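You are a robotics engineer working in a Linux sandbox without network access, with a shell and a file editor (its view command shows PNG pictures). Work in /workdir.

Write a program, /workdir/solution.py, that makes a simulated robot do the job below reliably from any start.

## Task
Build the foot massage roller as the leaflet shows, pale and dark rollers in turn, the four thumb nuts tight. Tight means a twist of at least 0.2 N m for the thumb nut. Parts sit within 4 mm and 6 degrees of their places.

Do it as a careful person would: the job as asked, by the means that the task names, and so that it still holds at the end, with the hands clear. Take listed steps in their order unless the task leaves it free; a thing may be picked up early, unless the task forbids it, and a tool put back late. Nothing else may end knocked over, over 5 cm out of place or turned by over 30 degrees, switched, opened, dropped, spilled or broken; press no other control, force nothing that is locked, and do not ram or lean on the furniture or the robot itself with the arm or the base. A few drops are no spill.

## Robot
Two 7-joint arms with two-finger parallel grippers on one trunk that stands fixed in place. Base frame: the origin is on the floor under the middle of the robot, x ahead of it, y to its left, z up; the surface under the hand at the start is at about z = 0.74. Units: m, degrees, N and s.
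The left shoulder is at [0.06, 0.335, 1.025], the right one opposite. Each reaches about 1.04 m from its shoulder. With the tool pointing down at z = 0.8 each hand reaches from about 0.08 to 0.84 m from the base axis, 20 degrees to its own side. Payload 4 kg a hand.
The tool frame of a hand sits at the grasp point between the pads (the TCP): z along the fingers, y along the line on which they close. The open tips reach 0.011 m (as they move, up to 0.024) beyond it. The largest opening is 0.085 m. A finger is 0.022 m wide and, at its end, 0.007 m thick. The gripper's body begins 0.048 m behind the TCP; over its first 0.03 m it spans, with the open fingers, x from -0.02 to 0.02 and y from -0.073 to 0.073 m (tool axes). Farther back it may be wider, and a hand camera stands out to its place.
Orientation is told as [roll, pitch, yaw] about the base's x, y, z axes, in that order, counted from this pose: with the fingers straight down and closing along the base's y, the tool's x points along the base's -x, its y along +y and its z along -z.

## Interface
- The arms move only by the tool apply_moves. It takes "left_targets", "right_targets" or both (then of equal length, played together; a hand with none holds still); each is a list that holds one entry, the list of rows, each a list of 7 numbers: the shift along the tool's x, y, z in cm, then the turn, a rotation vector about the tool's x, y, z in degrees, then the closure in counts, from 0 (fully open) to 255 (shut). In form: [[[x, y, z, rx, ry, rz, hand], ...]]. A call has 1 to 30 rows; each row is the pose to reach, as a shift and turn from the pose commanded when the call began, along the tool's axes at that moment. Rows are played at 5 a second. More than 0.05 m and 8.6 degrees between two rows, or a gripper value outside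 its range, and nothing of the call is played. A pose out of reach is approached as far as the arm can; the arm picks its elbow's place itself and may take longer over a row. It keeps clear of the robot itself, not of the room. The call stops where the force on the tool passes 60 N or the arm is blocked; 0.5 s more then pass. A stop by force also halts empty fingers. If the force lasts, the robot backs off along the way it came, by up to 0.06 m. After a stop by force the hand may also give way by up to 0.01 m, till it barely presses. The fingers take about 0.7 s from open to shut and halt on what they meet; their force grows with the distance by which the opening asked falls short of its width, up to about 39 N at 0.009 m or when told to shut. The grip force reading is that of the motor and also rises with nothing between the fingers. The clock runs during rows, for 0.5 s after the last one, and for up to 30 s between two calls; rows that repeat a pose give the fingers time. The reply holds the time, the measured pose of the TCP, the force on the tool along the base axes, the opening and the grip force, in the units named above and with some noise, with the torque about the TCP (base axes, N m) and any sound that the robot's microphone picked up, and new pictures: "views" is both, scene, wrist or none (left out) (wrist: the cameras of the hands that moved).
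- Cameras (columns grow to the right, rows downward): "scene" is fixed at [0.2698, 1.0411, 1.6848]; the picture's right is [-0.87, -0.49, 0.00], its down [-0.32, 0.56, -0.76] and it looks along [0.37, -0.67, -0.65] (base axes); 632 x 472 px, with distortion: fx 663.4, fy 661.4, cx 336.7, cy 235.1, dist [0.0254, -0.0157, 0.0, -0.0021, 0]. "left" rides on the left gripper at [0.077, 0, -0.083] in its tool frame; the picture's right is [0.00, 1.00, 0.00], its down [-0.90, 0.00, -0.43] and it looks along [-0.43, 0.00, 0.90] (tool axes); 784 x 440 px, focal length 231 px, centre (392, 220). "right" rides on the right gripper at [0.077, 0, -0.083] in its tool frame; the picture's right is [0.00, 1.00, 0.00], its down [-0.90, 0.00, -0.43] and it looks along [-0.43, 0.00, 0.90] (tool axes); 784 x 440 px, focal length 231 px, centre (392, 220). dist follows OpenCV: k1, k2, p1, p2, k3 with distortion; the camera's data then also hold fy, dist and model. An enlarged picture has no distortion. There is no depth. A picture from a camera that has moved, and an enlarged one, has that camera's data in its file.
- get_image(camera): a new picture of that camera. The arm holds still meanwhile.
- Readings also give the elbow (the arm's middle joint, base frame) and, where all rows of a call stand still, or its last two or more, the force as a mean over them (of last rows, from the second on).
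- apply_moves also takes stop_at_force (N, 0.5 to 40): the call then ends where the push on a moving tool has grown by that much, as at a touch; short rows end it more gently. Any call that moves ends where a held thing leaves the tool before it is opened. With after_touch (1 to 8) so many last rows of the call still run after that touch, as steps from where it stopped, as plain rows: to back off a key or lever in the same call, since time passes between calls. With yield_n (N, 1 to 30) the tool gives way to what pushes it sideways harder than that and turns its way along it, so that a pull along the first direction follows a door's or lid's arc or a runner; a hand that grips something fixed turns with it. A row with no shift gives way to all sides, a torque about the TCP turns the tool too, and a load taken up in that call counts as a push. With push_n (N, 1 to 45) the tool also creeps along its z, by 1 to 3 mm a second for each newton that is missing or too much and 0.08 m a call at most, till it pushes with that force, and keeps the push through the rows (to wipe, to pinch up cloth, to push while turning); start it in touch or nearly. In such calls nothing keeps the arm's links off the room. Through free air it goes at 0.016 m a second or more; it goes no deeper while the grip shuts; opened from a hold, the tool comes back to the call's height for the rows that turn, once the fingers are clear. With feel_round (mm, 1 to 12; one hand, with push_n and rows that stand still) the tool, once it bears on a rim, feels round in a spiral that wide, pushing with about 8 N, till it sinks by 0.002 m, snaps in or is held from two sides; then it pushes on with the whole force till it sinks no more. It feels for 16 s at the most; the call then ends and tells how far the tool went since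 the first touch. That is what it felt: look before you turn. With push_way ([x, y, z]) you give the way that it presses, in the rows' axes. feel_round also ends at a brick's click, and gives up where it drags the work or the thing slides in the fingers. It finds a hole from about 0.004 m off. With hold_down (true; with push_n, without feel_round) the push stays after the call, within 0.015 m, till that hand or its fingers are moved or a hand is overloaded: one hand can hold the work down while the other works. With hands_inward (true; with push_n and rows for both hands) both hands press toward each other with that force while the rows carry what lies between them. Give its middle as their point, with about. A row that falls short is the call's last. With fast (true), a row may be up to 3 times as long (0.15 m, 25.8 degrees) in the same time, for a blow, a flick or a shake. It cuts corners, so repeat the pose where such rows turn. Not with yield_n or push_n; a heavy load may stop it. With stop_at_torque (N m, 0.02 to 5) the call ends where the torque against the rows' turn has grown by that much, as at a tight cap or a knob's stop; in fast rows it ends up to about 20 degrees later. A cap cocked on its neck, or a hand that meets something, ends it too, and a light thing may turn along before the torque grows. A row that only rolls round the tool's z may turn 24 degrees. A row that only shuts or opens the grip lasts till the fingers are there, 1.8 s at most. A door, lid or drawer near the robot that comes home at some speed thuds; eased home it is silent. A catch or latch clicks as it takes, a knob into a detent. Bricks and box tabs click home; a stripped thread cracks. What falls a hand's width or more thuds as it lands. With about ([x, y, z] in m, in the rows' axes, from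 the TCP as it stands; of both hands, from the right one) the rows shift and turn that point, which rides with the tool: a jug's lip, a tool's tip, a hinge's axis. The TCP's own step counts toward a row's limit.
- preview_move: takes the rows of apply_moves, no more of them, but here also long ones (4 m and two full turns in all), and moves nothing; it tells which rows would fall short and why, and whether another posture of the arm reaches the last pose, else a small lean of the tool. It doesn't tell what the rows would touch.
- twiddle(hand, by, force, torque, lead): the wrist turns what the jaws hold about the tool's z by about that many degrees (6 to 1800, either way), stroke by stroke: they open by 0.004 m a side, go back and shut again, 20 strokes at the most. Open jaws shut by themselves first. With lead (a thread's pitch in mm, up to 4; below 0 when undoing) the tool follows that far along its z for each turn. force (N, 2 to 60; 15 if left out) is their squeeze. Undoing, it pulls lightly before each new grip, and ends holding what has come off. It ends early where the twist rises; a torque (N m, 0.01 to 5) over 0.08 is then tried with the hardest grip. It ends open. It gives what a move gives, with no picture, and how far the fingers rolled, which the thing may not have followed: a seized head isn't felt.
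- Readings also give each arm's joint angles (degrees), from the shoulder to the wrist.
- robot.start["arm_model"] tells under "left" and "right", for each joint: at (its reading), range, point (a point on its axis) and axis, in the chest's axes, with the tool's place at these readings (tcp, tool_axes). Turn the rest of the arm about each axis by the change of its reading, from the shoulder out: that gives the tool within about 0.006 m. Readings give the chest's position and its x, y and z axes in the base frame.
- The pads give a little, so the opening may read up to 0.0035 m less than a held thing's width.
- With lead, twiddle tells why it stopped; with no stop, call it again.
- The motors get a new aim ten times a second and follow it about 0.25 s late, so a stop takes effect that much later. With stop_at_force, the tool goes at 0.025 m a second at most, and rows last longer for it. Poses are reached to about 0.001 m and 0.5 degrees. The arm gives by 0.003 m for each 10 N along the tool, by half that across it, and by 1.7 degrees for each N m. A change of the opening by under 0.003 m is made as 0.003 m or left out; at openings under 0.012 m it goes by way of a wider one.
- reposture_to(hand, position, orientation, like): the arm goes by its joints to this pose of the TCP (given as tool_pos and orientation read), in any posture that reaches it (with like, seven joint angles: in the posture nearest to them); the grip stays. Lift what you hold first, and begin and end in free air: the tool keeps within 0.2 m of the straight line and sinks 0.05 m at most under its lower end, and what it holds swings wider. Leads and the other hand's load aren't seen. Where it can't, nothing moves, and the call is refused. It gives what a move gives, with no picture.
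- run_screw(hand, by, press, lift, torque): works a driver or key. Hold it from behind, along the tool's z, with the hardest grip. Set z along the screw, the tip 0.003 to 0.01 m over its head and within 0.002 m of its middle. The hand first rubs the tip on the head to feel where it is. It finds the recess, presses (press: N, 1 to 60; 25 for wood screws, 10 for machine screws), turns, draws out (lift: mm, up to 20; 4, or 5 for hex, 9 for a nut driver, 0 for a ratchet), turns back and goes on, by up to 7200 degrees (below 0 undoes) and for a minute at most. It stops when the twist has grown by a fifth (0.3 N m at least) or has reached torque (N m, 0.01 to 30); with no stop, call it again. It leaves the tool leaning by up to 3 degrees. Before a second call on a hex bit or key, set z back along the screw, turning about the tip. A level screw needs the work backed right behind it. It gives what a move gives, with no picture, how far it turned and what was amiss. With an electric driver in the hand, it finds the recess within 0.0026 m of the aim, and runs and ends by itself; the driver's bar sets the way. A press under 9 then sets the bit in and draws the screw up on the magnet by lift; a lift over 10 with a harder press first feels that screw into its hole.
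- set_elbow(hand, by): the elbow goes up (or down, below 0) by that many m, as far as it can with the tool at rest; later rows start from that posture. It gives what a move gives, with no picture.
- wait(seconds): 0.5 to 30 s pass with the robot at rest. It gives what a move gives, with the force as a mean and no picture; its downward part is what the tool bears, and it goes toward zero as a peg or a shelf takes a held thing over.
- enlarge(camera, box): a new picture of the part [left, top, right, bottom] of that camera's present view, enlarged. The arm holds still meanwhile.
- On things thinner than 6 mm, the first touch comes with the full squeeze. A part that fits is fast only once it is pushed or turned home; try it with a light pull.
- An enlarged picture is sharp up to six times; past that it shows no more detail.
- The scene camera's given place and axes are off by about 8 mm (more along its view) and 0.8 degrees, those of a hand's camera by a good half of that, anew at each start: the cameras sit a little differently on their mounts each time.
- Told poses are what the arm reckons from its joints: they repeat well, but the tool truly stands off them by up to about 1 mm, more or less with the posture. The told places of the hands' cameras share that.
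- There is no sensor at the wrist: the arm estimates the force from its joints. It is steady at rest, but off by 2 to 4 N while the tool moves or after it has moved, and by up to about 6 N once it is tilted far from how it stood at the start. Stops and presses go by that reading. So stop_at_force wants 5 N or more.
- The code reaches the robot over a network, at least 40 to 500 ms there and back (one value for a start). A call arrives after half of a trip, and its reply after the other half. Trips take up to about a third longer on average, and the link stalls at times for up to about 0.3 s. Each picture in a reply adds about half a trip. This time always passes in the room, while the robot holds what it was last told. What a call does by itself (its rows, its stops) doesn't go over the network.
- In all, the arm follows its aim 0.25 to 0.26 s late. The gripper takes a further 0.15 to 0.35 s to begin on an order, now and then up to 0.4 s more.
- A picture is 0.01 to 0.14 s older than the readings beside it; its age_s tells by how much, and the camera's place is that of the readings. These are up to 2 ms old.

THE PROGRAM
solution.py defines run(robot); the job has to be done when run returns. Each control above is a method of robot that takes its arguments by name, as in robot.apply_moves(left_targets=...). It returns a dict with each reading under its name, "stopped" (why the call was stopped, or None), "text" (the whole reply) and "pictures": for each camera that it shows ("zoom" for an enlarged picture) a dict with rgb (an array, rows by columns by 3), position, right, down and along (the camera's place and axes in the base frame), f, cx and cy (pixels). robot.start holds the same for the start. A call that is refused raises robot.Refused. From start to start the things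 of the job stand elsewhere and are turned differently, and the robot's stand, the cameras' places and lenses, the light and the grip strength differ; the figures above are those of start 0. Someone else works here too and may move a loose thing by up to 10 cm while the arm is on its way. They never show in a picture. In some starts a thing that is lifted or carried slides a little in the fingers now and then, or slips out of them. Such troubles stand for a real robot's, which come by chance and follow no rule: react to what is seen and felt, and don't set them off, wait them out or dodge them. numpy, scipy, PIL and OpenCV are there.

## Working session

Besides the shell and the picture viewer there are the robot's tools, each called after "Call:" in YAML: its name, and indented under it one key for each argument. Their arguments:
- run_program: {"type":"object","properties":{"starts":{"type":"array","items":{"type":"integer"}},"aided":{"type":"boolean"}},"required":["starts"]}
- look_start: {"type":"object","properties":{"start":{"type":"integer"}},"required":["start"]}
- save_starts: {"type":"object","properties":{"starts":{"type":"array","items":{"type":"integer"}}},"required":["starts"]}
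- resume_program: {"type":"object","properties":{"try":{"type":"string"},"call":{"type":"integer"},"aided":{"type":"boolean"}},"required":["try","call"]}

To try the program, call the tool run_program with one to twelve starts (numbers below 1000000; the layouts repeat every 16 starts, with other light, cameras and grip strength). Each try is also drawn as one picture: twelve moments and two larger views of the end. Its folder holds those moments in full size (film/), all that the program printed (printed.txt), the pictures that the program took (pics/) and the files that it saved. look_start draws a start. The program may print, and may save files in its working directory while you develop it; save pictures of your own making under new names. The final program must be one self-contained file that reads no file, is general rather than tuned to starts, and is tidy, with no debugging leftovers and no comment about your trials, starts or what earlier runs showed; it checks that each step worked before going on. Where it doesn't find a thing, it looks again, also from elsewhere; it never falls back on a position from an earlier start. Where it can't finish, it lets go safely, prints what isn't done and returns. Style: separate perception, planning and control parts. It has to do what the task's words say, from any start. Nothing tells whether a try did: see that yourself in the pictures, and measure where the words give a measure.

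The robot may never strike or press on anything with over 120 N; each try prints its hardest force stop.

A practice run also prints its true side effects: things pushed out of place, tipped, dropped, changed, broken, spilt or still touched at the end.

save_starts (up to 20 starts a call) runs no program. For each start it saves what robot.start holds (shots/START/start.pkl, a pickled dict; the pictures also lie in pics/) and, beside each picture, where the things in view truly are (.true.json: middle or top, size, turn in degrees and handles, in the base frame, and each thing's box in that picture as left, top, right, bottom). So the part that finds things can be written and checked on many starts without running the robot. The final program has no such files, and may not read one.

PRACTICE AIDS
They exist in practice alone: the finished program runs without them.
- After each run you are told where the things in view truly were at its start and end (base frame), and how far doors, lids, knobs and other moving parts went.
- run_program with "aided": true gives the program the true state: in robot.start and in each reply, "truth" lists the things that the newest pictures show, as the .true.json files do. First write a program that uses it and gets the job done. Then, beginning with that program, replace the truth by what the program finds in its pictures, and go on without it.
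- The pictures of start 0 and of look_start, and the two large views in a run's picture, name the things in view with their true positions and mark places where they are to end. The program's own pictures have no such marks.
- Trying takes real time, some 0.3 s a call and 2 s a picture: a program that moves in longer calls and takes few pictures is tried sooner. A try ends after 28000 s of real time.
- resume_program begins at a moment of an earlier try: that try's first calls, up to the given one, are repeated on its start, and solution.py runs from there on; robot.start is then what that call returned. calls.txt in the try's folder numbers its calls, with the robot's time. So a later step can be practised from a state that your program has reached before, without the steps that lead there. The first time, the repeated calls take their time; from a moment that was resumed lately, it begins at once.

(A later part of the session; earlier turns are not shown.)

```bash
cd /workdir; cat src/a_kit.py src/b_see.py
```

```text
"""Builds the foot massage roller with two arms and their hand cameras.

Lengths are in metres, angles in degrees, places in the robot's base frame.
"""
from contextlib import suppress
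from dataclasses import dataclass, replace
from functools import cache
from itertools import product

import cv2
import numpy as np
from scipy.spatial.transform import Rotation

# --------------------------------------------------------------------------------------
# The kit and the gripper
# --------------------------------------------------------------------------------------

X, Y, UP = np.eye(3)
TABLE = 0.74
FEET = 0.002
STUD_X, STUD_Y, STUD_TIP = 0.128, 0.060, 0.810
NOTCHES = (-0.10, -0.05, 0.0, 0.05, 0.10)
KIT = {"bar": 2, "rail": 2, "pale": 3, "dark": 2, "nut": 4}
HALF = {
    "base": np.array([0.145, 0.075, 0.008]),
    "bar": np.array([0.145, 0.011, 0.015]),
    "rail": np.array([0.145, 0.011, 0.006]),
    "pale": np.array([0.047, 0.014, 0.014]),
    "dark": np.array([0.047, 0.014, 0.014]),
    "nut": np.array([0.013, 0.013, 0.007]),
    "stud": np.array([0.003, 0.003, 0.026]),
    "cradle": np.array([0.040, 0.025, 0.006]),
}
BEAMS, ROLLERS = ("bar", "rail"), ("pale", "dark")
CRADLE_LIFT = 0.008
UPRIGHT, ON_SIDE, ON_HEAD = range(3)


def unit(vectors):
    return vectors / np.linalg.norm(vectors, axis=-1, keepdims=True)


def dot(a, b):
    return (a * b).sum(-1)


def spin(yaw):
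    return Rotation.from_euler("z", yaw, degrees=True).as_matrix()


def wrap(angle, period=360.0):
    return (angle + period / 2) % period - period / 2


@dataclass(eq=False)
class Part:
    """A piece of the kit; its length lies along the first of its axes.

    A nut or a bar also has a posture: upright, on its side, or on its head.
    On its side, a nut's top faces along the first axis and a bar's along the second.
    """

    kind: str
    centre: np.ndarray
    axes: np.ndarray
    posture: int = UPRIGHT

    @property
    def half(self):
        if self.posture != ON_SIDE:
            return HALF[self.kind]
        return HALF[self.kind][[2, 1, 0] if self.kind == "nut" else [0, 2, 1]]

    @property
    def round(self):
        return self.kind == "nut" and self.posture != ON_SIDE

    @property
    def yaw(self):
        return np.degrees(np.arctan2(self.axes[1, 0], self.axes[0, 0]))

    @property
    def tilt(self):
        return np.degrees(np.arccos(np.clip(self.axes[2, 2], -1, 1)))

    def to_world(self, points):
        return np.asarray(points) @ self.axes.T + self.centre

    def to_local(self, points):
        return (points - self.centre) @ self.axes

    @property
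    def top(self):
        return self.centre[2] + np.abs(self.axes[2]) @ self.half

    @property
    def foot(self):
        return 2 * self.centre[2] - self.top

    def rim(self):
        """Points round the part's footprint."""
        corners = np.array([[1, 1, 0], [-1, 1, 0], [-1, -1, 0], [1, -1, 0]]) * self.half
        return self.to_world(np.linspace(corners, np.roll(corners, 1, 0), int(self.half[0] / 0.01) + 2).reshape(-1, 3))

    def distance(self, points):
        """How far points lie from the part's footprint as seen from above; below 0 inside it."""
        flat = np.abs((points - self.centre) @ spin(self.yaw))[..., :2]
        if self.round:
            return np.linalg.norm(flat, axis=-1) - self.half[0]
        beyond = flat - self.half[:2]
        return np.linalg.norm(np.maximum(beyond, 0), axis=-1) + np.minimum(beyond.max(-1), 0)

    def spacing(self, other):
        return min(self.distance(other.rim()).min(), other.distance(self.rim()).min())

    def overlaps(self, other):
        """Whether two parts would take up the same room."""
        spine = self.to_world(np.outer(np.linspace(-0.8, 0.8, 25), self.half[0] * X))
        shared = np.minimum(spine[:, 2] + self.half[2], other.top) - np.maximum(spine[:, 2] - self.half[2], other.foot)
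        return ((other.distance(spine) < 0.003) & (shared > 0.007)).any()


def lying(kind, x, y, yaw, lift=0.0, posture=UPRIGHT):
    """A part that lies level on the table, or that much above it."""
    part = Part(kind, np.array([x, y, TABLE + lift + (FEET if kind == "base" else 0.0)]), spin(yaw), posture)
    return replace(part, centre=part.centre + part.half[2] * UP)


def fingertip(gap):
    """How far the fingers reach beyond the TCP at an opening."""
    return np.interp(gap, [0.03, 0.06, 0.085], [0.024, 0.020, 0.011])


def gripper_blocks(gap):
    """The gripper as convex blocks: each is two faces (half x, least y, most y, z) in tool axes."""
    inner, tip = gap / 2, fingertip(gap)
    pad = (0.011, inner, inner + 0.007, tip), (0.011, inner, inner + 0.014, tip - 0.0375)
    knuckle = (0.014, inner, inner + 0.014, tip - 0.0375), (0.020, inner - 0.002, inner + 0.033, tip - 0.046)
    link = knuckle[1], (0.020, 0.008, 0.068, -0.070)
    palm = (0.020, 0.0, 0.040, -0.054), (0.0375, 0.0, 0.073, -0.085)
    return [np.array([[sx * half, sy * y, z] for half, *ys, z in faces for sx in (-1, 1) for y in ys])
            for faces in (pad, knuckle, link, palm) for sy in (-1, 1)]


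# --------------------------------------------------------------------------------------
# Perception
# --------------------------------------------------------------------------------------

SIDE, END, RIM, HOLE, NOTCH = range(5)
LYING = np.array([0.01, 0.01, 1e-5, 1e-5, 1e-5, 0.1])
ANYHOW = np.array([0.01, 0.01, 0.01, 1e-5, 0.1, 0.1])
TUMBLED = np.array([0.01, 0.01, 1e-5, 1e-5, 1e-5, 0.3])
RESTING = np.array([0.001, 0.001, 1e-5, 1e-5, 1e-5, 0.005])
SEATED = np.array([0.003, 0.003, 0.003, 1e-5, 0.03, 0.03])
LEAST_SUPPORT = {"base": 0.42, "bar": 0.55, "rail": 0.55, "pale": 0.35, "dark": 0.45, "nut": 0.4}
POSTURE_HANDICAP = {UPRIGHT: 0.0, ON_SIDE: -0.1, ON_HEAD: 0.18}
MOUNT_DOUBT = np.array([0.004, 0.004, 0.008, 0.008, 0.008, 0.008])


class Camera:
    """What is learnt about a hand camera: its error of mounting, and the table's colour in it."""

    def __init__(self):
        self.error = np.zeros(6)
        self.margin = 0.007
        self.table = None


class View:
    """A picture of a hand camera, with the places of camera and gripper when it was taken."""

    def __init__(self, camera, picture, eye, gripper):
        self.camera, self.told_eye, self.gripper = camera, eye, gripper
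        self.told_axes = Rotation.from_matrix(
            np.column_stack([picture[name] for name in ("right", "down", "along")])).as_matrix()
        self.rgb = cv2.GaussianBlur(picture["rgb"].astype(np.float32), (0, 0), 0.7) + 4
        self.focal, self.middle = picture["f"], np.array([picture["cx"], picture["cy"]]) - 0.5
        self.correct()

    def correct(self):
        """Takes over the camera's error of mounting, and marks what the gripper hides."""
        error = self.camera.error
        self.eye = self.told_eye + self.told_axes @ error[:3]
        self.axes = self.told_axes @ Rotation.from_rotvec(error[3:]).as_matrix()
        self.unhidden = np.ones(self.rgb.shape[:2], np.float32)
        around = self.camera.margin * np.array(list(product((-1, 1), (-1, 1), [0]))) @ self.axes.T
        for block in self.gripper:
            corners = self.project((block[:, None] + around).reshape(-1, 3))
            cv2.fillConvexPoly(self.unhidden, cv2.convexHull(corners.astype(np.int32)), 0)

    def depth(self, points):
        return np.maximum((points - self.eye) @ self.axes[:, 2], 1e-3)

    def project(self, points):
        flat = (points - self.eye) @ self.axes[:, :2]
        return flat / self.depth(points)[..., None] * self.focal + self.middle

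    def colours(self, pixels):
        return cv2.remap(self.rgb, np.clip(pixels, -9, 999).astype(np.float32), None,
                         cv2.INTER_LINEAR, borderMode=cv2.BORDER_REPLICATE)

    def shows(self, pixels):
        return cv2.remap(self.unhidden, np.clip(pixels, -9, 999).astype(np.float32), None,
                         cv2.INTER_NEAREST) > 0

    def tones(self, colours):
        """How much redder, yellower and lighter than the table the colours are."""
        red, green, blue = np.moveaxis(np.log(colours / self.camera.table), -1, 0)
        return red - green, green - blue, green


def floor_plan(middle, half, cell, z):
    """A level grid of points."""
    xs, ys = (np.arange(m - h, m + h, cell) for m, h in zip(middle, half))
    return np.stack(np.broadcast_arrays(xs[:, None], ys[None], z), -1)


def table_colour(views):
    """The table's colour: the least red of the common colours in front of the robot."""
    grid = floor_plan((0.72, 0.0), (0.15, 0.5), 0.005, TABLE)
    colours = np.vstack([view.colours(view.project(grid))[view.shows(view.project(grid))] for view in views])
    redness = np.log(colours[:, 0] / colours[:, 1])
    return np.median(colours[redness < np.percentile(redness, 10) + 0.1], 0)


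def ramp(values, zero, one):
    return np.clip((values - zero) / (one - zero), 0, 1)


def likeness(kind, red, yellow, light):
    """How well tones suit a kind of thing, from 0 to 1."""
    if kind == "table":
        return ramp(red, 0.24, 0.16) * ramp(yellow, 0.32, 0.22) * ramp(light, -1.9, -1.7)
    if kind == "assembly":
        return 1 - likeness("table", red, yellow, light)
    if kind == "rail":
        return ramp(red, 0.47, 0.56) * ramp(yellow, 0.6, 0.45)
    if kind == "dark":
        return ramp(red, 0.20, 0.30) * ramp(light, -0.3, -0.5) * ramp(yellow + 0.1 * light, 0.13, 0.03)
    if kind == "nut":
        return np.maximum(ramp(yellow, 0.35, 0.5), ramp(light, 0.55, 0.7))
    return ramp(red, 0.18, 0.27) * ramp(red, 0.60, 0.50) * ramp(yellow, 0.55, 0.4) * ramp(yellow, -0.05, 0.03)


def edge(points, tangent, face, other_face, radius, sort):
    """Rows that tell a rounded edge: the core's points, their tangent and the two faces that meet there."""
    columns = np.broadcast_arrays(points, tangent, face, other_face)
    return np.hstack([*columns, np.tile([radius, sort], (len(columns[0]), 1))])


def line(middle, way, half):
    return middle + np.outer(np.linspace(-half, half, max(int(half / 0.002), 4) + 2)[1:-1], way)


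def ring(axis, count=24):
    """Radial and tangent directions round an axis."""
    angles = np.arange(count)[:, None] * 2 * np.pi / count
    radial = np.cos(angles) * np.roll(axis, 1) + np.sin(angles) * np.roll(axis, 2)
    return radial, np.cross(axis, radial)


def box_edges(half, radius):
    core = half - radius
    return [edge(line(core * (s * np.roll(way, 1) + t * np.roll(way, 2)), way, core @ way),
                 way, s * np.roll(way, 1), t * np.roll(way, 2), radius, SIDE if way[0] else END)
            for way, s, t in product(np.eye(3), (-1, 1), (-1, 1))]


def hole_edge(middle, radius):
    radial, tangent = ring(UP, 16)
    return edge(middle + radius * radial, tangent, UP, -radial, 0.0, HOLE)


def bar_edges(posture):
    """The edges of a bar, whose notches open upwards, sideways or downwards."""
    half = lying("bar", 0, 0, 0, posture=posture).half
    opening, top = (UP, Y, -UP)[posture], half[2] * UP
    box = np.vstack(box_edges(half - [0.0003, 0.0, 0.0], 0.0005))
    edges = [box[(np.abs(box[:, :1] - NOTCHES).min(1) > 0.009) | (box[:, :3] @ opening < 0)]]
    if posture == ON_HEAD:
        return edges
    middle, length, width = (top, 0.010, 0.0058) if posture == UPRIGHT else (top + 0.009 * Y, 0.004, 0.0042)
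    edges += [edge(line(middle + (notch + s * width) * X, Y, length), Y, UP, -s * X, 0.0, NOTCH)
              for notch, s in product(NOTCHES, (-1, 1))]
    if posture == ON_SIDE:
        edges += [edge(line(top + notch * X + 0.005 * Y, X, width), X, UP, Y, 0.0, NOTCH) for notch in NOTCHES]
    return edges


def nut_edges(posture):
    """The edges of a nut, which is a knurled disc on a narrower collar."""
    if posture == ON_SIDE:
        radial, tangent = ring(X, 32)
        edges = [edge(x * X + radius * radial, tangent, np.sign(x) * X, radial, 0.0, RIM if x == -0.007 else SIDE)
                 for x, radius in ((0.0068, 0.0126), (-0.003, 0.0126), (-0.007, 0.0086))]
        edges += [edge(-0.007 * X + 0.0086 * radial, tangent, radial, -X, 0.0, SIDE)]
        return edges + [edge(line(0.002 * X, X, 0.005), X, UP, s * Y, 0.0127, RIM) for s in (-1, 1)]
    radial, tangent = ring(UP, 32)
    rims = ((0.0065, 0.0126),) if posture == UPRIGHT else ((0.003, 0.0126), (0.007, 0.0086))
    edges = [edge(z * UP + radius * radial, tangent, UP, radial, 0.0, RIM) for z, radius in rims]
    return edges + [hole_edge(0.007 * UP, 0.0025)]


@cache
def edge_model(kind, posture):
    """All edges of a kind of part that can show in a picture, in its own axes."""
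    half = HALF[kind]
    if kind == "base":
        edges = box_edges(half + [0.0001, 0.0002, 0.0], 0.003)
    elif kind in ROLLERS:
        radial, tangent = ring(X, 48)
        edges = [edge(s * 0.0438 * X + 0.0105 * radial, tangent, radial, s * X, 0.0035, END) for s in (-1, 1)]
        edges += [edge(line(0, X, 0.043), X, UP, s * Y, 0.013, RIM) for s in (-1, 1)]
    elif kind == "nut":
        edges = nut_edges(posture)
    elif kind == "rail":
        edges = box_edges(half + [0.0001, -0.0001, 0.0], 0.0015)
    else:
        edges = bar_edges(posture)
    if kind in BEAMS and posture != ON_SIDE:
        edges += [hole_edge(half[2] * UP + s * STUD_X * X, 0.0037) for s in (-1, 1)]
    return np.vstack(edges)


def behind(points, eye, part, others):
    """Which points of a part the others hide from the eye, or nearly."""
    hidden = np.zeros(len(points), bool)
    for other in (other for other in others if other is not part):
        start = other.to_local(eye)
        ray = other.to_local(points) - start + 1e-12
        ends = (np.array([-1, 1])[:, None, None] * (other.half + [0.002, 0.002, 0.0]) - start) / ray
        enters, leaves = ends.min(0).max(1), ends.max(0).min(1)
        hidden |= (enters < leaves) & (enters < 0.99) & (leaves > 0)
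    return hidden


def outline(part, view, others):
    """The points of a part's edges that a view should show, their outward normals and their sorts."""
    model = edge_model(part.kind, part.posture)
    points, tangent, face, other_face = np.split(model[:, :12], 4, axis=1)
    radius, sort = model[:, 12:].T
    sight = part.to_local(view.eye) - points
    two_sided = (sort == RIM) | (sort == HOLE)
    normals = unit(np.cross(tangent, sight))
    normals *= np.sign(dot(normals, other_face + face * ~two_sided[:, None]))[:, None]
    shown = np.where(two_sided, dot(face, sight) > 0, (dot(face, sight) > 0) != (dot(other_face, sight) > 0))
    points = part.to_world(points + normals * radius[:, None])
    shown &= view.shows(view.project(points)[None])[0] & (dot(unit(points - view.eye), view.axes[:, 2]) > 0.45)
    shown[shown] = ~behind(points[shown], view.eye, part, others)
    return points[shown], normals[shown] @ part.axes.T, sort[shown]


def in_sight(part, view, others):
    return len(outline(part, view, others)[0]) > 24


def find_edges(view, kind, pixels, across, sorts, span):
    """Searches across an outline for the edge in the picture: its offset in pixels, and a weight for it."""
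    steps = np.arange(-np.ceil(span) - 3, np.ceil(span) + 3.1, 0.5)
    places = pixels[:, None] + across[:, None] * steps[:, None]
    sideways = 1.5 * across[:, None, ::-1] * [1, -1]
    profile = sum(view.colours(places + side * sideways) for side in (-1, 0, 1)) / 3
    inside, outside = profile[:, :-10], profile[:, 10:]
    slope = cv2.GaussianBlur(profile[:, 6:-4] - profile[:, 4:-6], (7, 1), 1.2)
    slope /= np.linalg.norm(profile.mean(1), axis=1)[:, None, None]
    backdrop = unit(outside)
    lighter = dot(slope, backdrop)
    hue = np.linalg.norm(slope - lighter[..., None] * backdrop, axis=2)
    on_table = likeness("table", *view.tones(outside)) > 0.5
    if kind == "base":
        strength = hue * on_table
    else:
        strength = np.where((sorts >= HOLE)[:, None], -0.4 * lighter, np.hypot(hue, 0.25 * lighter))
    strength *= (likeness("table", *view.tones(inside)) < 0.5) | (view.tones(inside)[2] > 0.55)
    strength *= view.shows(places[:, :-10]) & view.shows(places[:, 10:])
    before, here, after = strength[:, :-2], strength[:, 1:-1], strength[:, 2:]
    peaks = here * ((here >= before) & (here >= after) & (before > 0) & (after > 0))
    best = np.argmax(peaks * np.exp(-0.7 * (steps[6:-6] / span) ** 2), 1)
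    before, here, after, peak, clear = (
        values[np.arange(len(best)), best] for values in (before, here, after, peaks, on_table[:, 1:-1]))
    offset = steps[6:-6][best] + 0.25 * np.clip((after - before) / (2 * here - before - after + 1e-9), -1, 1)
    return offset, ramp(peak, 0.008, 0.025) * np.where(clear | (sorts >= HOLE), 1.0, 0.5)


def edge_terms(part, view, others, search):
    """Along a part's outline: sorts of edge, offsets to the picture, weights, and slopes by part and by camera."""
    points, normals, sorts = outline(part, view, others)
    if len(points) < 4:
        return sorts[:0], np.zeros(0), np.zeros(0), np.zeros((0, 6)), np.zeros((0, 6))
    pixels, scale = view.project(points), view.focal / view.depth(points)
    across = unit(normals @ view.axes[:, :2])
    span = np.clip(search * np.median(scale), 2.0, 24.0)
    offsets, weights = find_edges(view, part.kind, pixels, across, sorts, span)
    weights /= 1 + (offsets / max(span / 3, 0.6)) ** 2
    slopes = np.column_stack([across, -dot(across, pixels - view.middle) / view.focal]) @ view.axes.T * scale[:, None]
    by_part = np.hstack([slopes @ part.axes, np.cross(points - part.centre, slopes) @ part.axes])
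    by_camera = -np.hstack([slopes @ view.axes, np.cross(points - view.eye, slopes) @ view.axes])
    return sorts, offsets, weights, by_part, by_camera


def fit(parts, views, others=(), doubt=LYING, search=0.008, calibrate=False):
    """Shifts and turns parts, within the doubt on each of their axes, until their outlines lie on the views' edges.

    With calibrate, the error of the views' camera is found along with them.
    """
    camera = views[0].camera
    doubts = np.concatenate([MOUNT_DOUBT] + [doubt] * len(parts))
    gone = np.concatenate([camera.error * calibrate, np.zeros(6 * len(parts))])
    for share in (1, 1, 0.6, 0.4, 0.25, 0.15, 0.1, 0.0):
        normal, pull = np.diag(doubts ** -2.0), -gone / doubts ** 2
        for (index, part), view in product(enumerate(parts, 1), views):
            _, offsets, weights, by_part, by_camera = edge_terms(part, view, others, search * share)
            slopes, columns = np.hstack([by_camera * calibrate, by_part]), np.r_[0:6, 6 * index:6 * index + 6]
            normal[np.ix_(columns, columns)] += slopes.T * weights @ slopes
            pull[columns] += slopes.T @ (weights * offsets)
        step = np.linalg.solve(normal, pull)
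        gone += step
        for part, change in zip(parts, step[6:].reshape(-1, 6)):
            part.centre = part.to_world(change[:3])
            part.axes = part.axes @ Rotation.from_rotvec(change[3:]).as_matrix()
        if calibrate:
            camera.error = gone[:6].copy()
            for view in views:
                view.correct()


def support(part, views, others=()):
    """The share of a part's outline that the views bear out; the edges that fix it lengthwise count on their own."""
    terms = [edge_terms(part, view, others, 0.0) for view in views]
    sorts, offsets, weights = (np.concatenate([term[i] for term in terms]) for i in range(3))
    met = (np.abs(offsets) < 1.2) & (weights > 0.1)
    lengthwise = met[sorts == (END if part.kind != "bar" else NOTCH if part.posture == ON_SIDE else HOLE)]
    return min(met.sum() / max(len(met), 12), lengthwise.mean() + 0.2 if len(lengthwise) >= 4 else 1.0)


def top_view(kind, views, grid, cell):
    """How much each cell of a grid looks like a kind of part from all sides, and whether it was seen."""
    least, seen = np.ones(grid.shape[:2], np.float32), np.zeros(grid.shape[:2], bool)
    for view in views:
        pixels = view.project(grid)
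        shown = view.shows(pixels) & (unit(view.eye - grid)[..., 2] > 0.6)
        like = likeness(kind, *view.tones(view.colours(pixels))).astype(np.float32)
        like = cv2.GaussianBlur(like, (0, 0), 0.002 / cell)
        least = np.where(shown, np.minimum(least, like), least)
        seen |= shown
    return least * seen, seen


def ribbing(views, grid, cell):
    """The fine ups and downs of lightness on wood, from the view that looks most steeply on each cell."""
    best, steepest = np.zeros(grid.shape[:2], np.float32), np.zeros(grid.shape[:2])
    for view in views:
        pixels = view.project(grid)
        steep = unit(view.eye - grid)[..., 2] * view.shows(pixels)
        light = view.tones(view.colours(pixels))[2].astype(np.float32)
        ripple = np.clip(light - cv2.GaussianBlur(light, (0, 0), 0.003 / cell), -0.1, 0.1) * 10
        best, steepest = np.where(steep > steepest, ripple, best), np.maximum(steep, steepest)
    return best


def candidates(kind, views, middle, radius, lift=0.0, look=None):
    """Likely places of parts of a kind that lie at some height within a radius, best first."""
    length, width, height = HALF[kind]
    cell = 0.0015 if kind == "pale" else 0.002
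    z = lying(kind, 0, 0, 0, lift).centre[2] + height * (0.8 if kind in ROLLERS else 1.0)
    grid = floor_plan(middle, np.add(radius, length + 0.02), cell, z)
    like, seen = top_view(look or kind, views, grid, cell)
    ribs = [like * ribbing(views, grid, cell)] if kind == "pale" else []
    layers = np.dstack([like, seen, *ribs]).astype(np.float32)
    size, found = np.array(grid.shape[:2]) * cell / 2, []
    for yaw in [0] if kind == "nut" else range(-90, 90, 3 if length > 0.1 else 6):
        axes = spin(yaw)[:2, :2]
        local = floor_plan((0, 0), np.abs(axes.T) @ size, cell, 0.0)[..., :2]
        places = local @ axes.T + middle[:2]
        cells = (places - grid[0, 0, :2]) / cell
        turned = cv2.remap(layers, cells[..., ::-1].astype(np.float32), None, cv2.INTER_LINEAR)

        def mean(layer, along, across, shift=(0, 0)):
            box = [2 * int(half / cell) + 1 for half in (across, along)]
            return np.roll(cv2.blur(layer, box), np.rint(np.divide(shift, cell)).astype(int), (0, 1))

        def share(*box):
            sums = mean(turned[..., :2], *box)
            return sums[..., 0] / (sums[..., 1] + 0.1)

        ends = 0.3 * sum(share(0.003, width, (s * (length + 0.006), 0)) for s in (-1, 1))
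        if kind == "pale":
            phase = local[..., :1] * 2 * np.pi * 6 / length - [0, np.pi / 2]
            waves = (turned[..., 2:] * np.cos(phase)).astype(np.float32)
            score = 2 * np.linalg.norm(mean(waves, length, width - 0.003), axis=2) * (1 - ends)
        else:
            sides = [share(length, 0.003, (0, s * (width + 0.006))) for s in (-1, 1)]
            score = share(length - 0.002, width - 0.002) - np.maximum(*sides) - ends
        score *= (np.abs(places - middle[:2]) < radius).all(2)
        peaks = (score == cv2.dilate(score, np.ones((15, 15)))) & (score > 0.2)
        found += [(value, *place, yaw) for value, place in zip(score[peaks], places[peaks])]
    kept = []
    for value, x, y, yaw in sorted(found, reverse=True):
        part = lying(kind, x, y, yaw, lift)
        if not any(part.overlaps(other) for other in kept):
            kept.append(part)
    return kept[:8]


def looks_right(part, views, others=()):
    """Whether a part's top has the colour of its kind, and a pale roller its ribs, in the view that shows it best."""
    length, width, height = part.half
    if part.round:
        local = ring(UP)[0] * 0.007 + height * UP
    else:
        local = np.vstack([line(0.9 * height * UP + s * 0.4 * width * Y, X, length) for s in (-1, 0, 1)])
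        local = np.vstack([local + 0.0013 * step * X for step in (-1, 0, 1)])
    points = part.to_world(local)
    sights = [view.shows(view.project(points)[None])[0] & ~behind(points, view.eye, part, others) for view in views]
    view, shown = max(zip(views, sights), key=lambda pair: pair[1].sum() * unit(pair[0].eye - part.centre)[2])
    if shown.mean() < 0.2:
        return False
    tones = view.tones(view.colours(view.project(points[shown])[None])[0])
    if part.kind == "pale":
        waves = np.exp(2j * np.pi * local[shown, 0] * 6 / length)
        if abs(((tones[2] - tones[2].mean()) * waves).mean()) < 0.025:
            return False
    return likeness(part.kind, *tones).mean() > (0.25 if part.kind == "nut" and not part.round else 0.5)


def track(part, views, others, doubt=LYING, search=0.006):
    """Fits a part to the views if they show it near its place, and tells whether they do."""
    trial, others = replace(part), [other for other in others if other is not part]
    fit([trial], views, others, doubt, search)
    share = support(trial, views, others)
    plain = part.kind == "base" or (share > 0.7 and part.kind not in ROLLERS)
    if share < LEAST_SUPPORT[part.kind] or not (plain or looks_right(trial, views, others)):
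        return False
    part.centre, part.axes = trial.centre, trial.axes
    return True


def spill(part, views):
    """The share of a part's edges that would lie over bare table in the views, were the part a little smaller."""
    points = part.to_world(0.92 * edge_model(part.kind, part.posture)[:, :3])
    tones = [view.tones(view.colours(view.project(points)[None])) for view in views]
    return np.mean([likeness("table", red, yellow, light) * (light < 0.5) for red, yellow, light in tones])


def tell_bar_posture(bar, views, others):
    """Gives a bar the posture that the views bear out best."""
    others = [other for other in others if other is not bar]
    trials = [lying("bar", *bar.centre[:2], bar.yaw + turn, bar.foot - TABLE, posture)
              for turn, posture in ((0, UPRIGHT), (0, ON_SIDE), (180, ON_SIDE), (0, ON_HEAD))]
    for trial in trials:
        fit([trial], views, others, ANYHOW, 0.010)
    best = max(trials, key=lambda trial: support(trial, views, others) - 0.06 * (trial.posture == ON_HEAD))
    bar.centre, bar.axes, bar.posture = best.centre, best.axes, best.posture


def tell_nut_posture(nut, views, others):
    """Gives a nut the posture that the views bear out best. From close by it mirrors too much to tell a rim."""
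    others = [other for other in others if other is not nut]
    afar = np.linalg.norm(views[0].eye - nut.centre) > 0.16
    ways = [(0, UPRIGHT), (0, ON_HEAD)] + [(yaw, ON_SIDE) for yaw in range(0, 360, 30) if afar]
    trials = [lying("nut", *nut.centre[:2], yaw, nut.foot - TABLE, posture) for yaw, posture in ways]
    for trial in trials:
        fit([trial], views, others, TUMBLED, 0.006)
    best = max(trials, key=lambda trial: support(trial, views, others) - 2 * afar * spill(trial, views)
               + POSTURE_HANDICAP[trial.posture] + 0.06 * (trial.posture == nut.posture))
    if afar or nut.round:
        nut.centre, nut.axes, nut.posture = best.centre, best.axes, best.posture


def picture_shift(part, moved, view):
    """By how many pixels the fore end of a part's top shifts in a view when the part moves."""
    end = part.half * [0.88, 0.0, 1.0]
    return np.linalg.norm(view.project(moved.to_world(end)) - view.project(part.to_world(end)))


def nearest(views, part):
    return sorted(views, key=lambda view: np.linalg.norm(view.eye - part.centre))[:4]


def is_new(part, things, eye):
    """Whether a part is none of the known things, nor the double of one along the line of sight."""
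    doubles = (behind(thing.centre[None], eye, thing, [part])[0] for thing in things if thing.kind == part.kind)
    return not (any(part.overlaps(thing) for thing in things) or any(doubles))


def discover(kind, views, middle, radius, known):
    """Yields the loose parts of a kind within a radius that are not among the things known so far."""
    levels = (CRADLE_LIFT, 0.0) if kind in ROLLERS else (0.0,)
    for lift in (levels[0], 0.018, 0.038, 0.058):
        for part in candidates(kind, views, middle, radius, lift):
            close = nearest(views, part)
            if not is_new(part, [thing for thing in known() if kind not in ROLLERS or thing.kind in ROLLERS], close[0].eye):
                continue
            if kind == "nut":
                tell_nut_posture(part, close, known())
            elif kind == "bar":
                tell_bar_posture(part, close, known())
            if not (track(part, close, known(), ANYHOW, 0.010) and looks_right(part, close, known())):
                continue
            level = min((lying(kind, *part.centre[:2], part.yaw, lift, part.posture) for lift in levels),
                        key=lambda lain: abs(lain.centre[2] - part.centre[2]))
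            if abs(level.foot - part.foot) + abs(level.top - part.top) < 0.010 and track(level, close, known()):
                part = level
            bearers = (thing.spacing(part) < 0 for thing in known() if thing.kind != "nut")
            if (part.foot < TABLE + 0.013 or any(bearers)) and is_new(part, known(), close[0].eye):
                yield part


def bare_table(views, grid):
    """Which cells of a grid some view shows as bare table."""
    bare = np.zeros(grid.shape[:2], bool)
    for view in views:
        pixels = view.project(grid)
        red, yellow, light = view.tones(view.colours(pixels))
        bare |= view.shows(pixels) & (red < 0.1) & (yellow < 0.25) & (light > -1.2)
    return bare
```

```bash
cd /workdir; cat src/c_plan.py
```

```text
# --------------------------------------------------------------------------------------
# Planning
# --------------------------------------------------------------------------------------

LEFT, RIGHT = 1, -1
SHOULDER = np.array([0.06, 0.335, 1.025])
UPPER_ARM, FOREARM, WRIST_TO_TCP = 0.421, 0.314, 0.3095
WRIST_REACH, SPARE_REACH, LEAST_BEND = 0.722, 0.007, 11.0
CAMERA_PLACE = np.array([0.077, 0.0, -0.083])
FINGERS_DOWN = np.diag([-1.0, 1.0, -1.0])
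TRAVEL = 0.865
LOOK_DOWN = 25.0
LEAST_YAW, MOST_YAW = 40.0, 240.0
SQUARE = -90.0
NUT_TIPPING, BAR_TIPPING = 68.0, 55.0


class Setback(Exception):
    """A step did not go as planned; place tells where to look."""

    def __init__(self, what, place=None):
        super().__init__(what)
        self.place = place


@dataclass(frozen=True, eq=False)
class Pose:
    """A pose of a TCP.

    The fingers lean by the pitch towards 'ahead', the side that bears the camera, and by the roll sideways.
    """

    point: np.ndarray
    yaw: float
    pitch: float
    roll: float = 0.0

    @property
    def angles(self):
        return np.array([self.yaw, self.pitch, self.roll])

    @property
    def axes(self):
        return Rotation.from_euler("ZXY", [self.yaw, self.roll, self.pitch], degrees=True).as_matrix() @ FINGERS_DOWN

    def shifted(self, by):
        return replace(self, point=self.point + by)

    def at_height(self, z):
        return self.shifted((z - self.point[2]) * UP)

    def towards(self, other, share):
        point = self.point + share * (other.point - self.point)
        return Pose(point, *self.angles + share * (other.angles - self.angles))

    def wrist(self, side):
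        """Where the wrist is, as seen from the shoulder."""
        return self.point - WRIST_TO_TCP * self.axes[:, 2] - SHOULDER * [1, side, 1]

    def bend(self, side):
        """By how much the hand is bent down from the forearm. Near 0 the wrist may flip over."""
        wrist = self.wrist(side)
        span, fingers = np.linalg.norm(wrist), self.axes[:, 2]
        at_wrist = np.arccos((span ** 2 + FOREARM ** 2 - UPPER_ARM ** 2) / (2 * span * FOREARM))
        slope = at_wrist - np.arcsin(wrist[2] / span)
        return np.degrees(np.arctan2(-fingers[2], fingers[:2] @ unit(wrist[:2])) - slope)

    def within_reach(self, side, stretch=0.0):
        raised = self.at_height(TRAVEL)
        return (max(np.linalg.norm(pose.wrist(side)) for pose in (self, raised)) < WRIST_REACH + stretch
                and raised.bend(side) > LEAST_BEND)


def shoulder_span(points, side):
    """How far points lie from a shoulder as seen from above."""
    return np.linalg.norm((points - SHOULDER * [1, side, 1])[..., :2], axis=-1)


def ahead(yaw):
    return -spin(yaw)[:, 0]


def pose_of(point, axes, near_yaw):
    """The pose with such axes; a slight roll is dropped."""
    yaw, roll, pitch = Rotation.from_matrix(axes @ FINGERS_DOWN).as_euler("ZXY", degrees=True)
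    return Pose(point, near_yaw + wrap(yaw - near_yaw), pitch, roll if abs(roll) > 1.5 else 0.0)


def home_pose(side):
    return Pose(np.array([0.48, 0.45 * side, 1.0]), 140.0 * side, 10.0)


def viewpoint(x, y, height, yaw, pitch=LOOK_DOWN):
    """The pose that puts a hand's camera so high over a point of the table."""
    pose = Pose(np.array([x, y, TABLE + height]), yaw, pitch)
    return pose.shifted(-pose.axes @ CAMERA_PLACE)


def survey_poses(side, sweep):
    """A row of views over one half of the table; each sweep looks from elsewhere."""
    x, height, first = ((0.70, 0.32, 0.47), (0.61, 0.28, 0.54), (0.77, 0.30, 0.42))[sweep]
    return [viewpoint(x, side * y, height, 180 * side) for y in np.linspace(first, 0.04, 4)]


def search_poses(side, place):
    """Views from all sides of a place."""
    return [viewpoint(np.clip(place[0] + dx, 0.56, 0.78), place[1] + dy * side, 0.29, 180 * side)
            for dx, dy in ((0.0, -0.09), (-0.07, 0.0), (0.03, 0.0), (0.0, 0.09))]


def calibration_poses(side, base):
    """Views of the base with the hand turned and leant in many ways."""
    x, y, _ = base.centre
    poses = [viewpoint(x + dx, y + side * dy, height, side * yaw, pitch) for yaw, pitch, dx, dy, height in (
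        (180, 25, -0.10, 0.06, 0.24), (135, 25, -0.12, 0.10, 0.24), (90, 25, -0.08, 0.12, 0.24),
        (100, 0, -0.12, 0.20, 0.22), (50, 0, -0.19, 0.16, 0.22), (5, 0, -0.22, 0.10, 0.22))]
    return [pose for pose in poses if pose.within_reach(side)]


@dataclass(frozen=True)
class Grip:
    """How a kind of part is held: the hand's pitch, the fingers' height over its foot, the TCP's offset along it."""

    pitch: float
    rise: float
    offset: float


GRIPS = {
    "bar": Grip(LOOK_DOWN, 0.006, 0.0),
    "rail": Grip(LOOK_DOWN, 0.002, 0.022),
    "pale": Grip(LOOK_DOWN, 0.007, -0.005),
    "dark": Grip(LOOK_DOWN, 0.007, -0.005),
    "nut": Grip(0.0, 0.003, 0.0),
}
TIPPING_GRIPS = {
    ("nut", ON_SIDE): Grip(0.0, 0.003, 0.005),
    ("nut", ON_HEAD): Grip(-15.0, 0.002, 0.003),
    ("bar", ON_SIDE): Grip(0.0, 0.015, 0.0),
    ("bar", ON_HEAD): Grip(0.0, 0.022, 0.0),
}


@dataclass(frozen=True)
class Grasp:
    """One way to take a part."""

    side: int
    grip: Grip
    yaw: float
    pitch: float
    shift: float = 0.0
    spare: float = 0.014

    def width(self, part):
        """How wide a part is between the fingers; a nut on its side may be taken by its faces."""
        return 2 * part.half[1 if abs(part.axes[:, 0] @ ahead(self.yaw)) > 0.7 or part.round else 0]

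    def opening(self, part):
        return self.width(part) + self.spare

    def pose(self, part):
        grip = self.grip
        along = grip.offset + self.shift - 0.0003 * (self.pitch - grip.pitch)
        yaw = self.yaw if part.round else self.yaw + wrap(part.yaw - self.yaw, 90)
        way = ahead(yaw) if part.kind == "nut" else np.sign(part.axes[:, 0] @ ahead(yaw)) * part.axes[:, 0]
        lean = np.radians(self.pitch)
        height = grip.rise - part.half[2] + 0.024 * np.cos(lean) + 0.011 * np.sin(lean)
        return Pose(part.centre + along * way + height * UP, yaw, self.pitch)


@dataclass(frozen=True)
class Seat:
    """A place on the base for one part, with the hand that fills it and that hand's yaw when the base is square."""

    name: str
    kind: str
    x: float
    y: float
    z: float
    side: int
    yaw: float

    def hand_yaw(self, base):
        return self.side * self.yaw + base.yaw - SQUARE

    def part_on(self, base):
        x, y, _ = base.to_world([self.x, self.y, 0.0])
        return Part(self.kind, np.array([x, y, self.z]), spin(self.hand_yaw(base) + 180))

    def has_seated(self, part, base):
        """Whether a part lies all the way down in this seat."""
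        wanted = self.part_on(base)
        return (part.kind == self.kind and part.posture == UPRIGHT
                and np.linalg.norm(part.centre - wanted.centre) < 0.0035 and abs(part.top - wanted.top) < 0.004
                and (self.kind == "nut" or abs(wrap(part.yaw - wanted.yaw, 180)) < 4))

    def has_taken(self, part, base):
        """Whether a part is seated here, or is a nut that is on this stud at any height."""
        return self.has_seated(part, base) or (
            part.kind == self.kind == "nut" and self.part_on(base).distance(part.centre) < -0.005)

    def hand_pose(self, base):
        grip = GRIPS[self.kind]
        return Grasp(self.side, grip, self.hand_yaw(base), grip.pitch).pose(self.part_on(base))


ROWS = (("far", STUD_Y), ("near", -STUD_Y))
SEATS = (
    *(Seat(f"{row} bar", "bar", 0.0, y, 0.773, LEFT, 90) for row, y in ROWS),
    *(Seat(f"pale roller in notch {i + 1}", "pale", NOTCHES[i], 0.0, 0.782, RIGHT, 180) for i in (0, 2, 4)),
    *(Seat(f"dark roller in notch {i + 1}", "dark", NOTCHES[i], 0.0, 0.782, RIGHT, 180) for i in (1, 3)),
    *(Seat(f"{row} rail", "rail", 0.0, y, 0.794, LEFT, 90) for row, y in ROWS),
    *(Seat(f"{row} {end} nut", "nut", -side * STUD_X, y, 0.807, side, 90)
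      for end, side in (("left", LEFT), ("right", RIGHT)) for row, y in ROWS),
)


def studs_on(base):
    return [Part("stud", base.to_world([x, y, STUD_TIP - HALF["stud"][2] - base.centre[2]]), base.axes)
            for x, y in product((-STUD_X, STUD_X), (-STUD_Y, STUD_Y))]


def seats_within_reach(base, seats, stretch):
    return abs(base.yaw - SQUARE) < 12 and all(seat.hand_pose(base).within_reach(seat.side, stretch) for seat in seats)


def drawing_pose(base, side, floor):
    """The pose in which a hand pinches the near stud on its side, or the nut on it, above a height."""
    x, y, _ = base.to_world([-side * STUD_X, -STUD_Y - 0.004, 0.0])
    return Pose(np.array([x, y, max(STUD_TIP - 0.010, floor + 0.029)]), 180 * side + base.yaw - SQUARE, LOOK_DOWN)


def base_path(base, goal, count=8):
    return [lying("base", *place) for place in np.linspace(
        (*base.centre[:2], base.yaw), (*goal.centre[:2], goal.yaw), count)]


@cache
def hand_cloud(opening):
    """Points all over the gripper, the wrist behind it and its camera, in tool axes."""
    wrist = np.array([[sx * 0.046, sy * 0.046, z] for z in (-0.10, -0.26) for sx, sy in product((-1, 1), repeat=2)])
    camera = np.array([[x, y, z] for z in (-0.065, -0.11) for x, y in product((0.04, 0.095), (-0.05, 0.05))])
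    shares = np.linspace(0, 1, 5)[:, None, None]
    faces = [block[:4] + shares * (block[4:] - block[:4]) for block in [*gripper_blocks(opening), wrist, camera]]
    return np.vstack([(face + np.roll(face, step, 1)) / 2 for face in faces for step in (0, 1, 2)]).reshape(-1, 3)


def clearance(pose, opening, obstacles):
    """How far the hand stays from the obstacles when it comes straight down to a pose."""
    cloud = hand_cloud(opening) @ pose.axes.T + pose.point
    return min(np.maximum(thing.distance(cloud), cloud[:, 2] - thing.top).min() for thing in obstacles)


def grasp_for(part, side, obstacles, proper):
    """The best way for a hand to take a part, or None.

    A proper grasp is one from which the part can be seated, or tipped towards upright.
    """
    grip = TIPPING_GRIPS[part.kind, part.posture] if proper and part.posture != UPRIGHT else GRIPS[part.kind]
    if part.round:
        yaws = np.arange(45.0, 226.0, 15.0)
    else:
        period = (360 if proper else 90) if part.kind == "nut" else 180
        yaws = [yaw for yaw in np.arange((side * part.yaw + 180) % period, MOST_YAW, period) if yaw >= LEAST_YAW]
    pitches = (grip.pitch,) if proper else (0.0, LOOK_DOWN, 40.0)
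    shifts = (0.0, -0.025, 0.025, -0.075, 0.075, -0.11) if part.kind in BEAMS and not proper else (0.0,)
    obstacles = [thing for thing in obstacles if thing is not part]
    best, best_merit = None, -np.inf
    for yaw, pitch, shift, spare in product(yaws, pitches, shifts, (0.014, 0.008)):
        grasp = Grasp(side, grip, side * yaw, pitch, shift, spare)
        pose = grasp.pose(part)
        if not pose.within_reach(side):
            continue
        room = clearance(pose, grasp.opening(part), obstacles)
        oddness = 0.03 * abs(shift) + 1e-4 * abs(pitch - grip.pitch) + 1e-5 * abs(yaw - 120)
        merit = min(room, 0.008) + 0.6 * spare - oddness
        if room > 0.001 and merit > best_merit:
            best, best_merit = grasp, merit
    return best


def nut_tipping_pose(spot, side):
    """About the pose in which a hand lays a nut down on a spot, tipped by a quarter."""
    return Pose(np.array([*spot.centre[:2], TABLE + 0.02]), 90.0 * side, NUT_TIPPING)


def bar_tipping_spot(base, posture, shift=0.0):
    """A bar on the middle of the base's board, where there is room to tip it towards the robot."""
    x, y, _ = base.to_world([0.0, 0.005 - shift, 0.0])
    return lying("bar", x, y, base.yaw, base.top - TABLE, posture)


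def bar_tipping_pose(pose, bar):
    """The pose of a hand that holds a lying bar, once it has tipped it beyond its balance on one edge."""
    edge_point = bar.to_world(-bar.half * [0, 1, 1])
    turn = Rotation.from_rotvec(BAR_TIPPING * bar.axes[:, 0], degrees=True).as_matrix()
    return pose_of(edge_point + turn @ (pose.point - edge_point), turn @ pose.axes, pose.yaw)


class Scene:
    """What is known of the table: the base, the seats filled, the loose parts and the open ground."""

    MIDDLE, EXTENT, CELL = np.array([0.72, 0.03]), np.array([0.26, 0.62]), 0.005

    def __init__(self):
        self.base, self.filled, self.loose, self.cradles, self.room = None, [], [], [], None

    def built(self):
        return [self.base] + [seat.part_on(self.base) for seat in self.filled] if self.base else []

    def things(self):
        return self.built() + self.loose + self.cradles

    def beside_base(self):
        return [thing for thing in self.loose + self.cradles if self.base.distance(thing.centre) > 0]

    def obstacles(self):
        return self.things() + studs_on(self.base)

    def missing(self):
        """The kinds of which not all parts are accounted for."""
        kinds = [thing.kind for thing in self.things()]
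        return [kind for kind, count in KIT.items() if kinds.count(kind) < count]

    def part_in(self, seat):
        return next((part for part in self.loose if seat.has_taken(part, self.base)), None)

    def follow_base(self, views, seats=(), search=0.006):
        """Fits the base to the views, again once what is built on it has gone along, and tells whether they show it."""
        for _ in range(3):
            before = self.base.centre
            others = self.built() + [seat.part_on(self.base) for seat in seats] + self.beside_base()
            if not track(self.base, views, others, search=search):
                return False
            if np.linalg.norm(self.base.centre - before) < 0.002:
                break
        return True

    def find_base(self, views, middle, radius):
        """Looks for the base where it was, else within a radius."""
        if self.base and self.follow_base(nearest(views, self.base), search=0.010):
            return
        yaw = self.base.yaw if self.base else SQUARE
        for guess in candidates("base", views, middle, radius, look="assembly" if self.filled else None):
            base = lying("base", *guess.centre[:2], yaw + wrap(guess.yaw - yaw, 180))
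            if track(base, nearest(views, base), [seat.part_on(base) for seat in self.filled], search=0.010):
                self.base = base
                return

    def review(self, views, parts):
        """Forgets those of the parts that the views do not show any more, and refines the places of the others."""
        for part in parts:
            if part.kind == "nut" and part.foot < TABLE + 0.005:
                tell_nut_posture(part, nearest(views, part), self.things())
            elif part.kind == "bar" and part.tilt < 1:
                tell_bar_posture(part, nearest(views, part), self.things())
            doubt = LYING if part.top < TABLE + 0.037 and part.tilt < 1 else ANYHOW
            if not track(part, nearest(views, part), self.things(), doubt):
                self.loose.remove(part)

    def take_stock(self, views, middle, radius):
        """Adds the missing parts that the views show within a radius, unless they lie off the known ground."""
        for kind in self.missing():
            for part in discover(kind, views, middle, radius, self.things):
                if self.room is None or self.ground_at(part.rim()).max() > 0.01:
                    self.loose.append(part)
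                if kind not in self.missing():
                    break

    def map_ground(self, views):
        """Notes the rest under the rollers, and how far each place lies from the table's edges and strange things."""
        if not self.cradles:
            self.cradles = [lying("cradle", *part.centre[:2], part.yaw) for part in self.loose
                            if part.kind in ROLLERS and part.foot > TABLE + CRADLE_LIFT / 2]
        grid = floor_plan(self.MIDDLE, self.EXTENT, self.CELL, TABLE)
        ground = bare_table(views, grid)
        for thing in self.things():
            ground |= thing.distance(grid) < 0.015
        ground = cv2.morphologyEx(ground.astype(np.uint8), cv2.MORPH_CLOSE, np.ones((5, 5)))
        self.room = self.CELL * cv2.distanceTransform(np.pad(ground, 1), cv2.DIST_L2, 5)[1:-1, 1:-1]

    def ground_at(self, points):
        """How far points lie from the edges of the open ground."""
        cells = np.rint((points[..., :2] - self.MIDDLE + self.EXTENT) / self.CELL).astype(int)
        return self.room[tuple(np.clip(cells, 0, np.array(self.room.shape) - 1).T)]

    def ground_under(self, part):
        return self.ground_at(part.rim()).min()

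    def base_goal(self):
        """The nearest place for the base with all seats in reach and with room on the way there."""
        fixed = [thing for thing in self.beside_base() if thing.kind != "nut"]

        def cost(goal):
            way = min((step.spacing(thing) for step in base_path(self.base, goal, 4)[1:] for thing in fixed), default=1)
            there = min([goal.spacing(thing) for thing in fixed] + [self.ground_under(goal)])
            return (np.linalg.norm(goal.centre - self.base.centre) - 2 * goal.centre[0]
                    + 20 * max(0.008 - way, 0) + 3 * max(0.03 - there, 0))

        goals = [lying("base", x, y, SQUARE) for x, y in product((0.64, 0.65, 0.66), np.arange(-0.08, 0.1, 0.01))]
        return min((goal for goal in goals if seats_within_reach(goal, SEATS, -SPARE_REACH / 2)), key=cost)

    def nut_in_the_way(self, goal):
        """The nearest nut that the base would meet on its way, or that could not be taken from beside it."""
        way = base_path(self.base, goal)[1:]
        nuts = [part for part in self.beside_base() if part.kind == "nut"
                and (goal.spacing(part) < 0.015 or min(step.spacing(part) for step in way) < 0.008)]
        return min(nuts, key=lambda nut: nut.centre[0], default=None)

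    def free_spots(self, part, side, kept_free, giver):
        """Yields places, nearest first, where one hand can lay a part, each with another's proper grasp there.

        A nut that is not upright needs room to be tipped, and to roll.
        """
        others = [thing for thing in self.obstacles() if thing is not part] + list(kept_free)
        grid = floor_plan(self.MIDDLE, self.EXTENT, 0.01, TABLE).reshape(-1, 3)
        to_tip = part.kind == "nut" and part.posture != UPRIGHT
        room = 0.055 if to_tip else 0.02
        reach = WRIST_REACH + WRIST_TO_TCP * np.sin(np.radians(GRIPS[part.kind].pitch))
        grid = grid[(np.min([thing.distance(grid) for thing in others], 0) > part.half[1] + room)
                    & (self.ground_at(grid) > room)
                    & (np.maximum(shoulder_span(grid, side), shoulder_span(grid, giver)) < reach)]
        for x, y, _ in grid[np.argsort(np.linalg.norm(grid - part.centre, axis=1))]:
            spot = lying(part.kind, x, y, 0.0, posture=part.posture)
            turn = nut_tipping_pose(spot, side)
            if (self.ground_under(spot) > room - 0.002 and min(spot.spacing(thing) for thing in others) > 0.02
                    and (not to_tip or (turn.within_reach(side) and clearance(turn, 0.04, others) > 0.01))
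                    and (grasp := grasp_for(spot, side, others, True))):
                yield spot, grasp

    def way_inboard(self, nut, side):
        """Places by which a nut gets from the table's edge to beside an end of the base, with no need to go high."""
        if self.ground_under(nut) > 0.08:
            return []
        along, across, _ = self.base.to_local(nut.centre)
        end = -side * max(-side * along, HALF["base"][0] + 0.05)
        return [lying("nut", *self.base.to_world([end, y, 0.0])[:2], nut.yaw) for y in (across, -0.025)]

    def carrying_height(self, start, end, load):
        """The least height of the TCP at which the hand and its load (in tool axes) pass over all between two poses."""
        underside = load.rim() - load.half[2] * load.axes[:, 2]
        cloud = np.vstack([hand_cloud(0.03), underside, load.centre])
        poses = [start.towards(end, share) for share in np.linspace(0, 1, 40)]
        swept = np.vstack([cloud @ pose.axes.T + pose.point * [1, 1, 0] for pose in poses])
        tops = [thing.top - swept[thing.distance(swept) < 0.008, 2].min(initial=1.0) for thing in self.obstacles()]
        return max(tops + [TABLE - swept[:, 2].min()]) + (0.012 if load.kind == "nut" else 0.020)
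```

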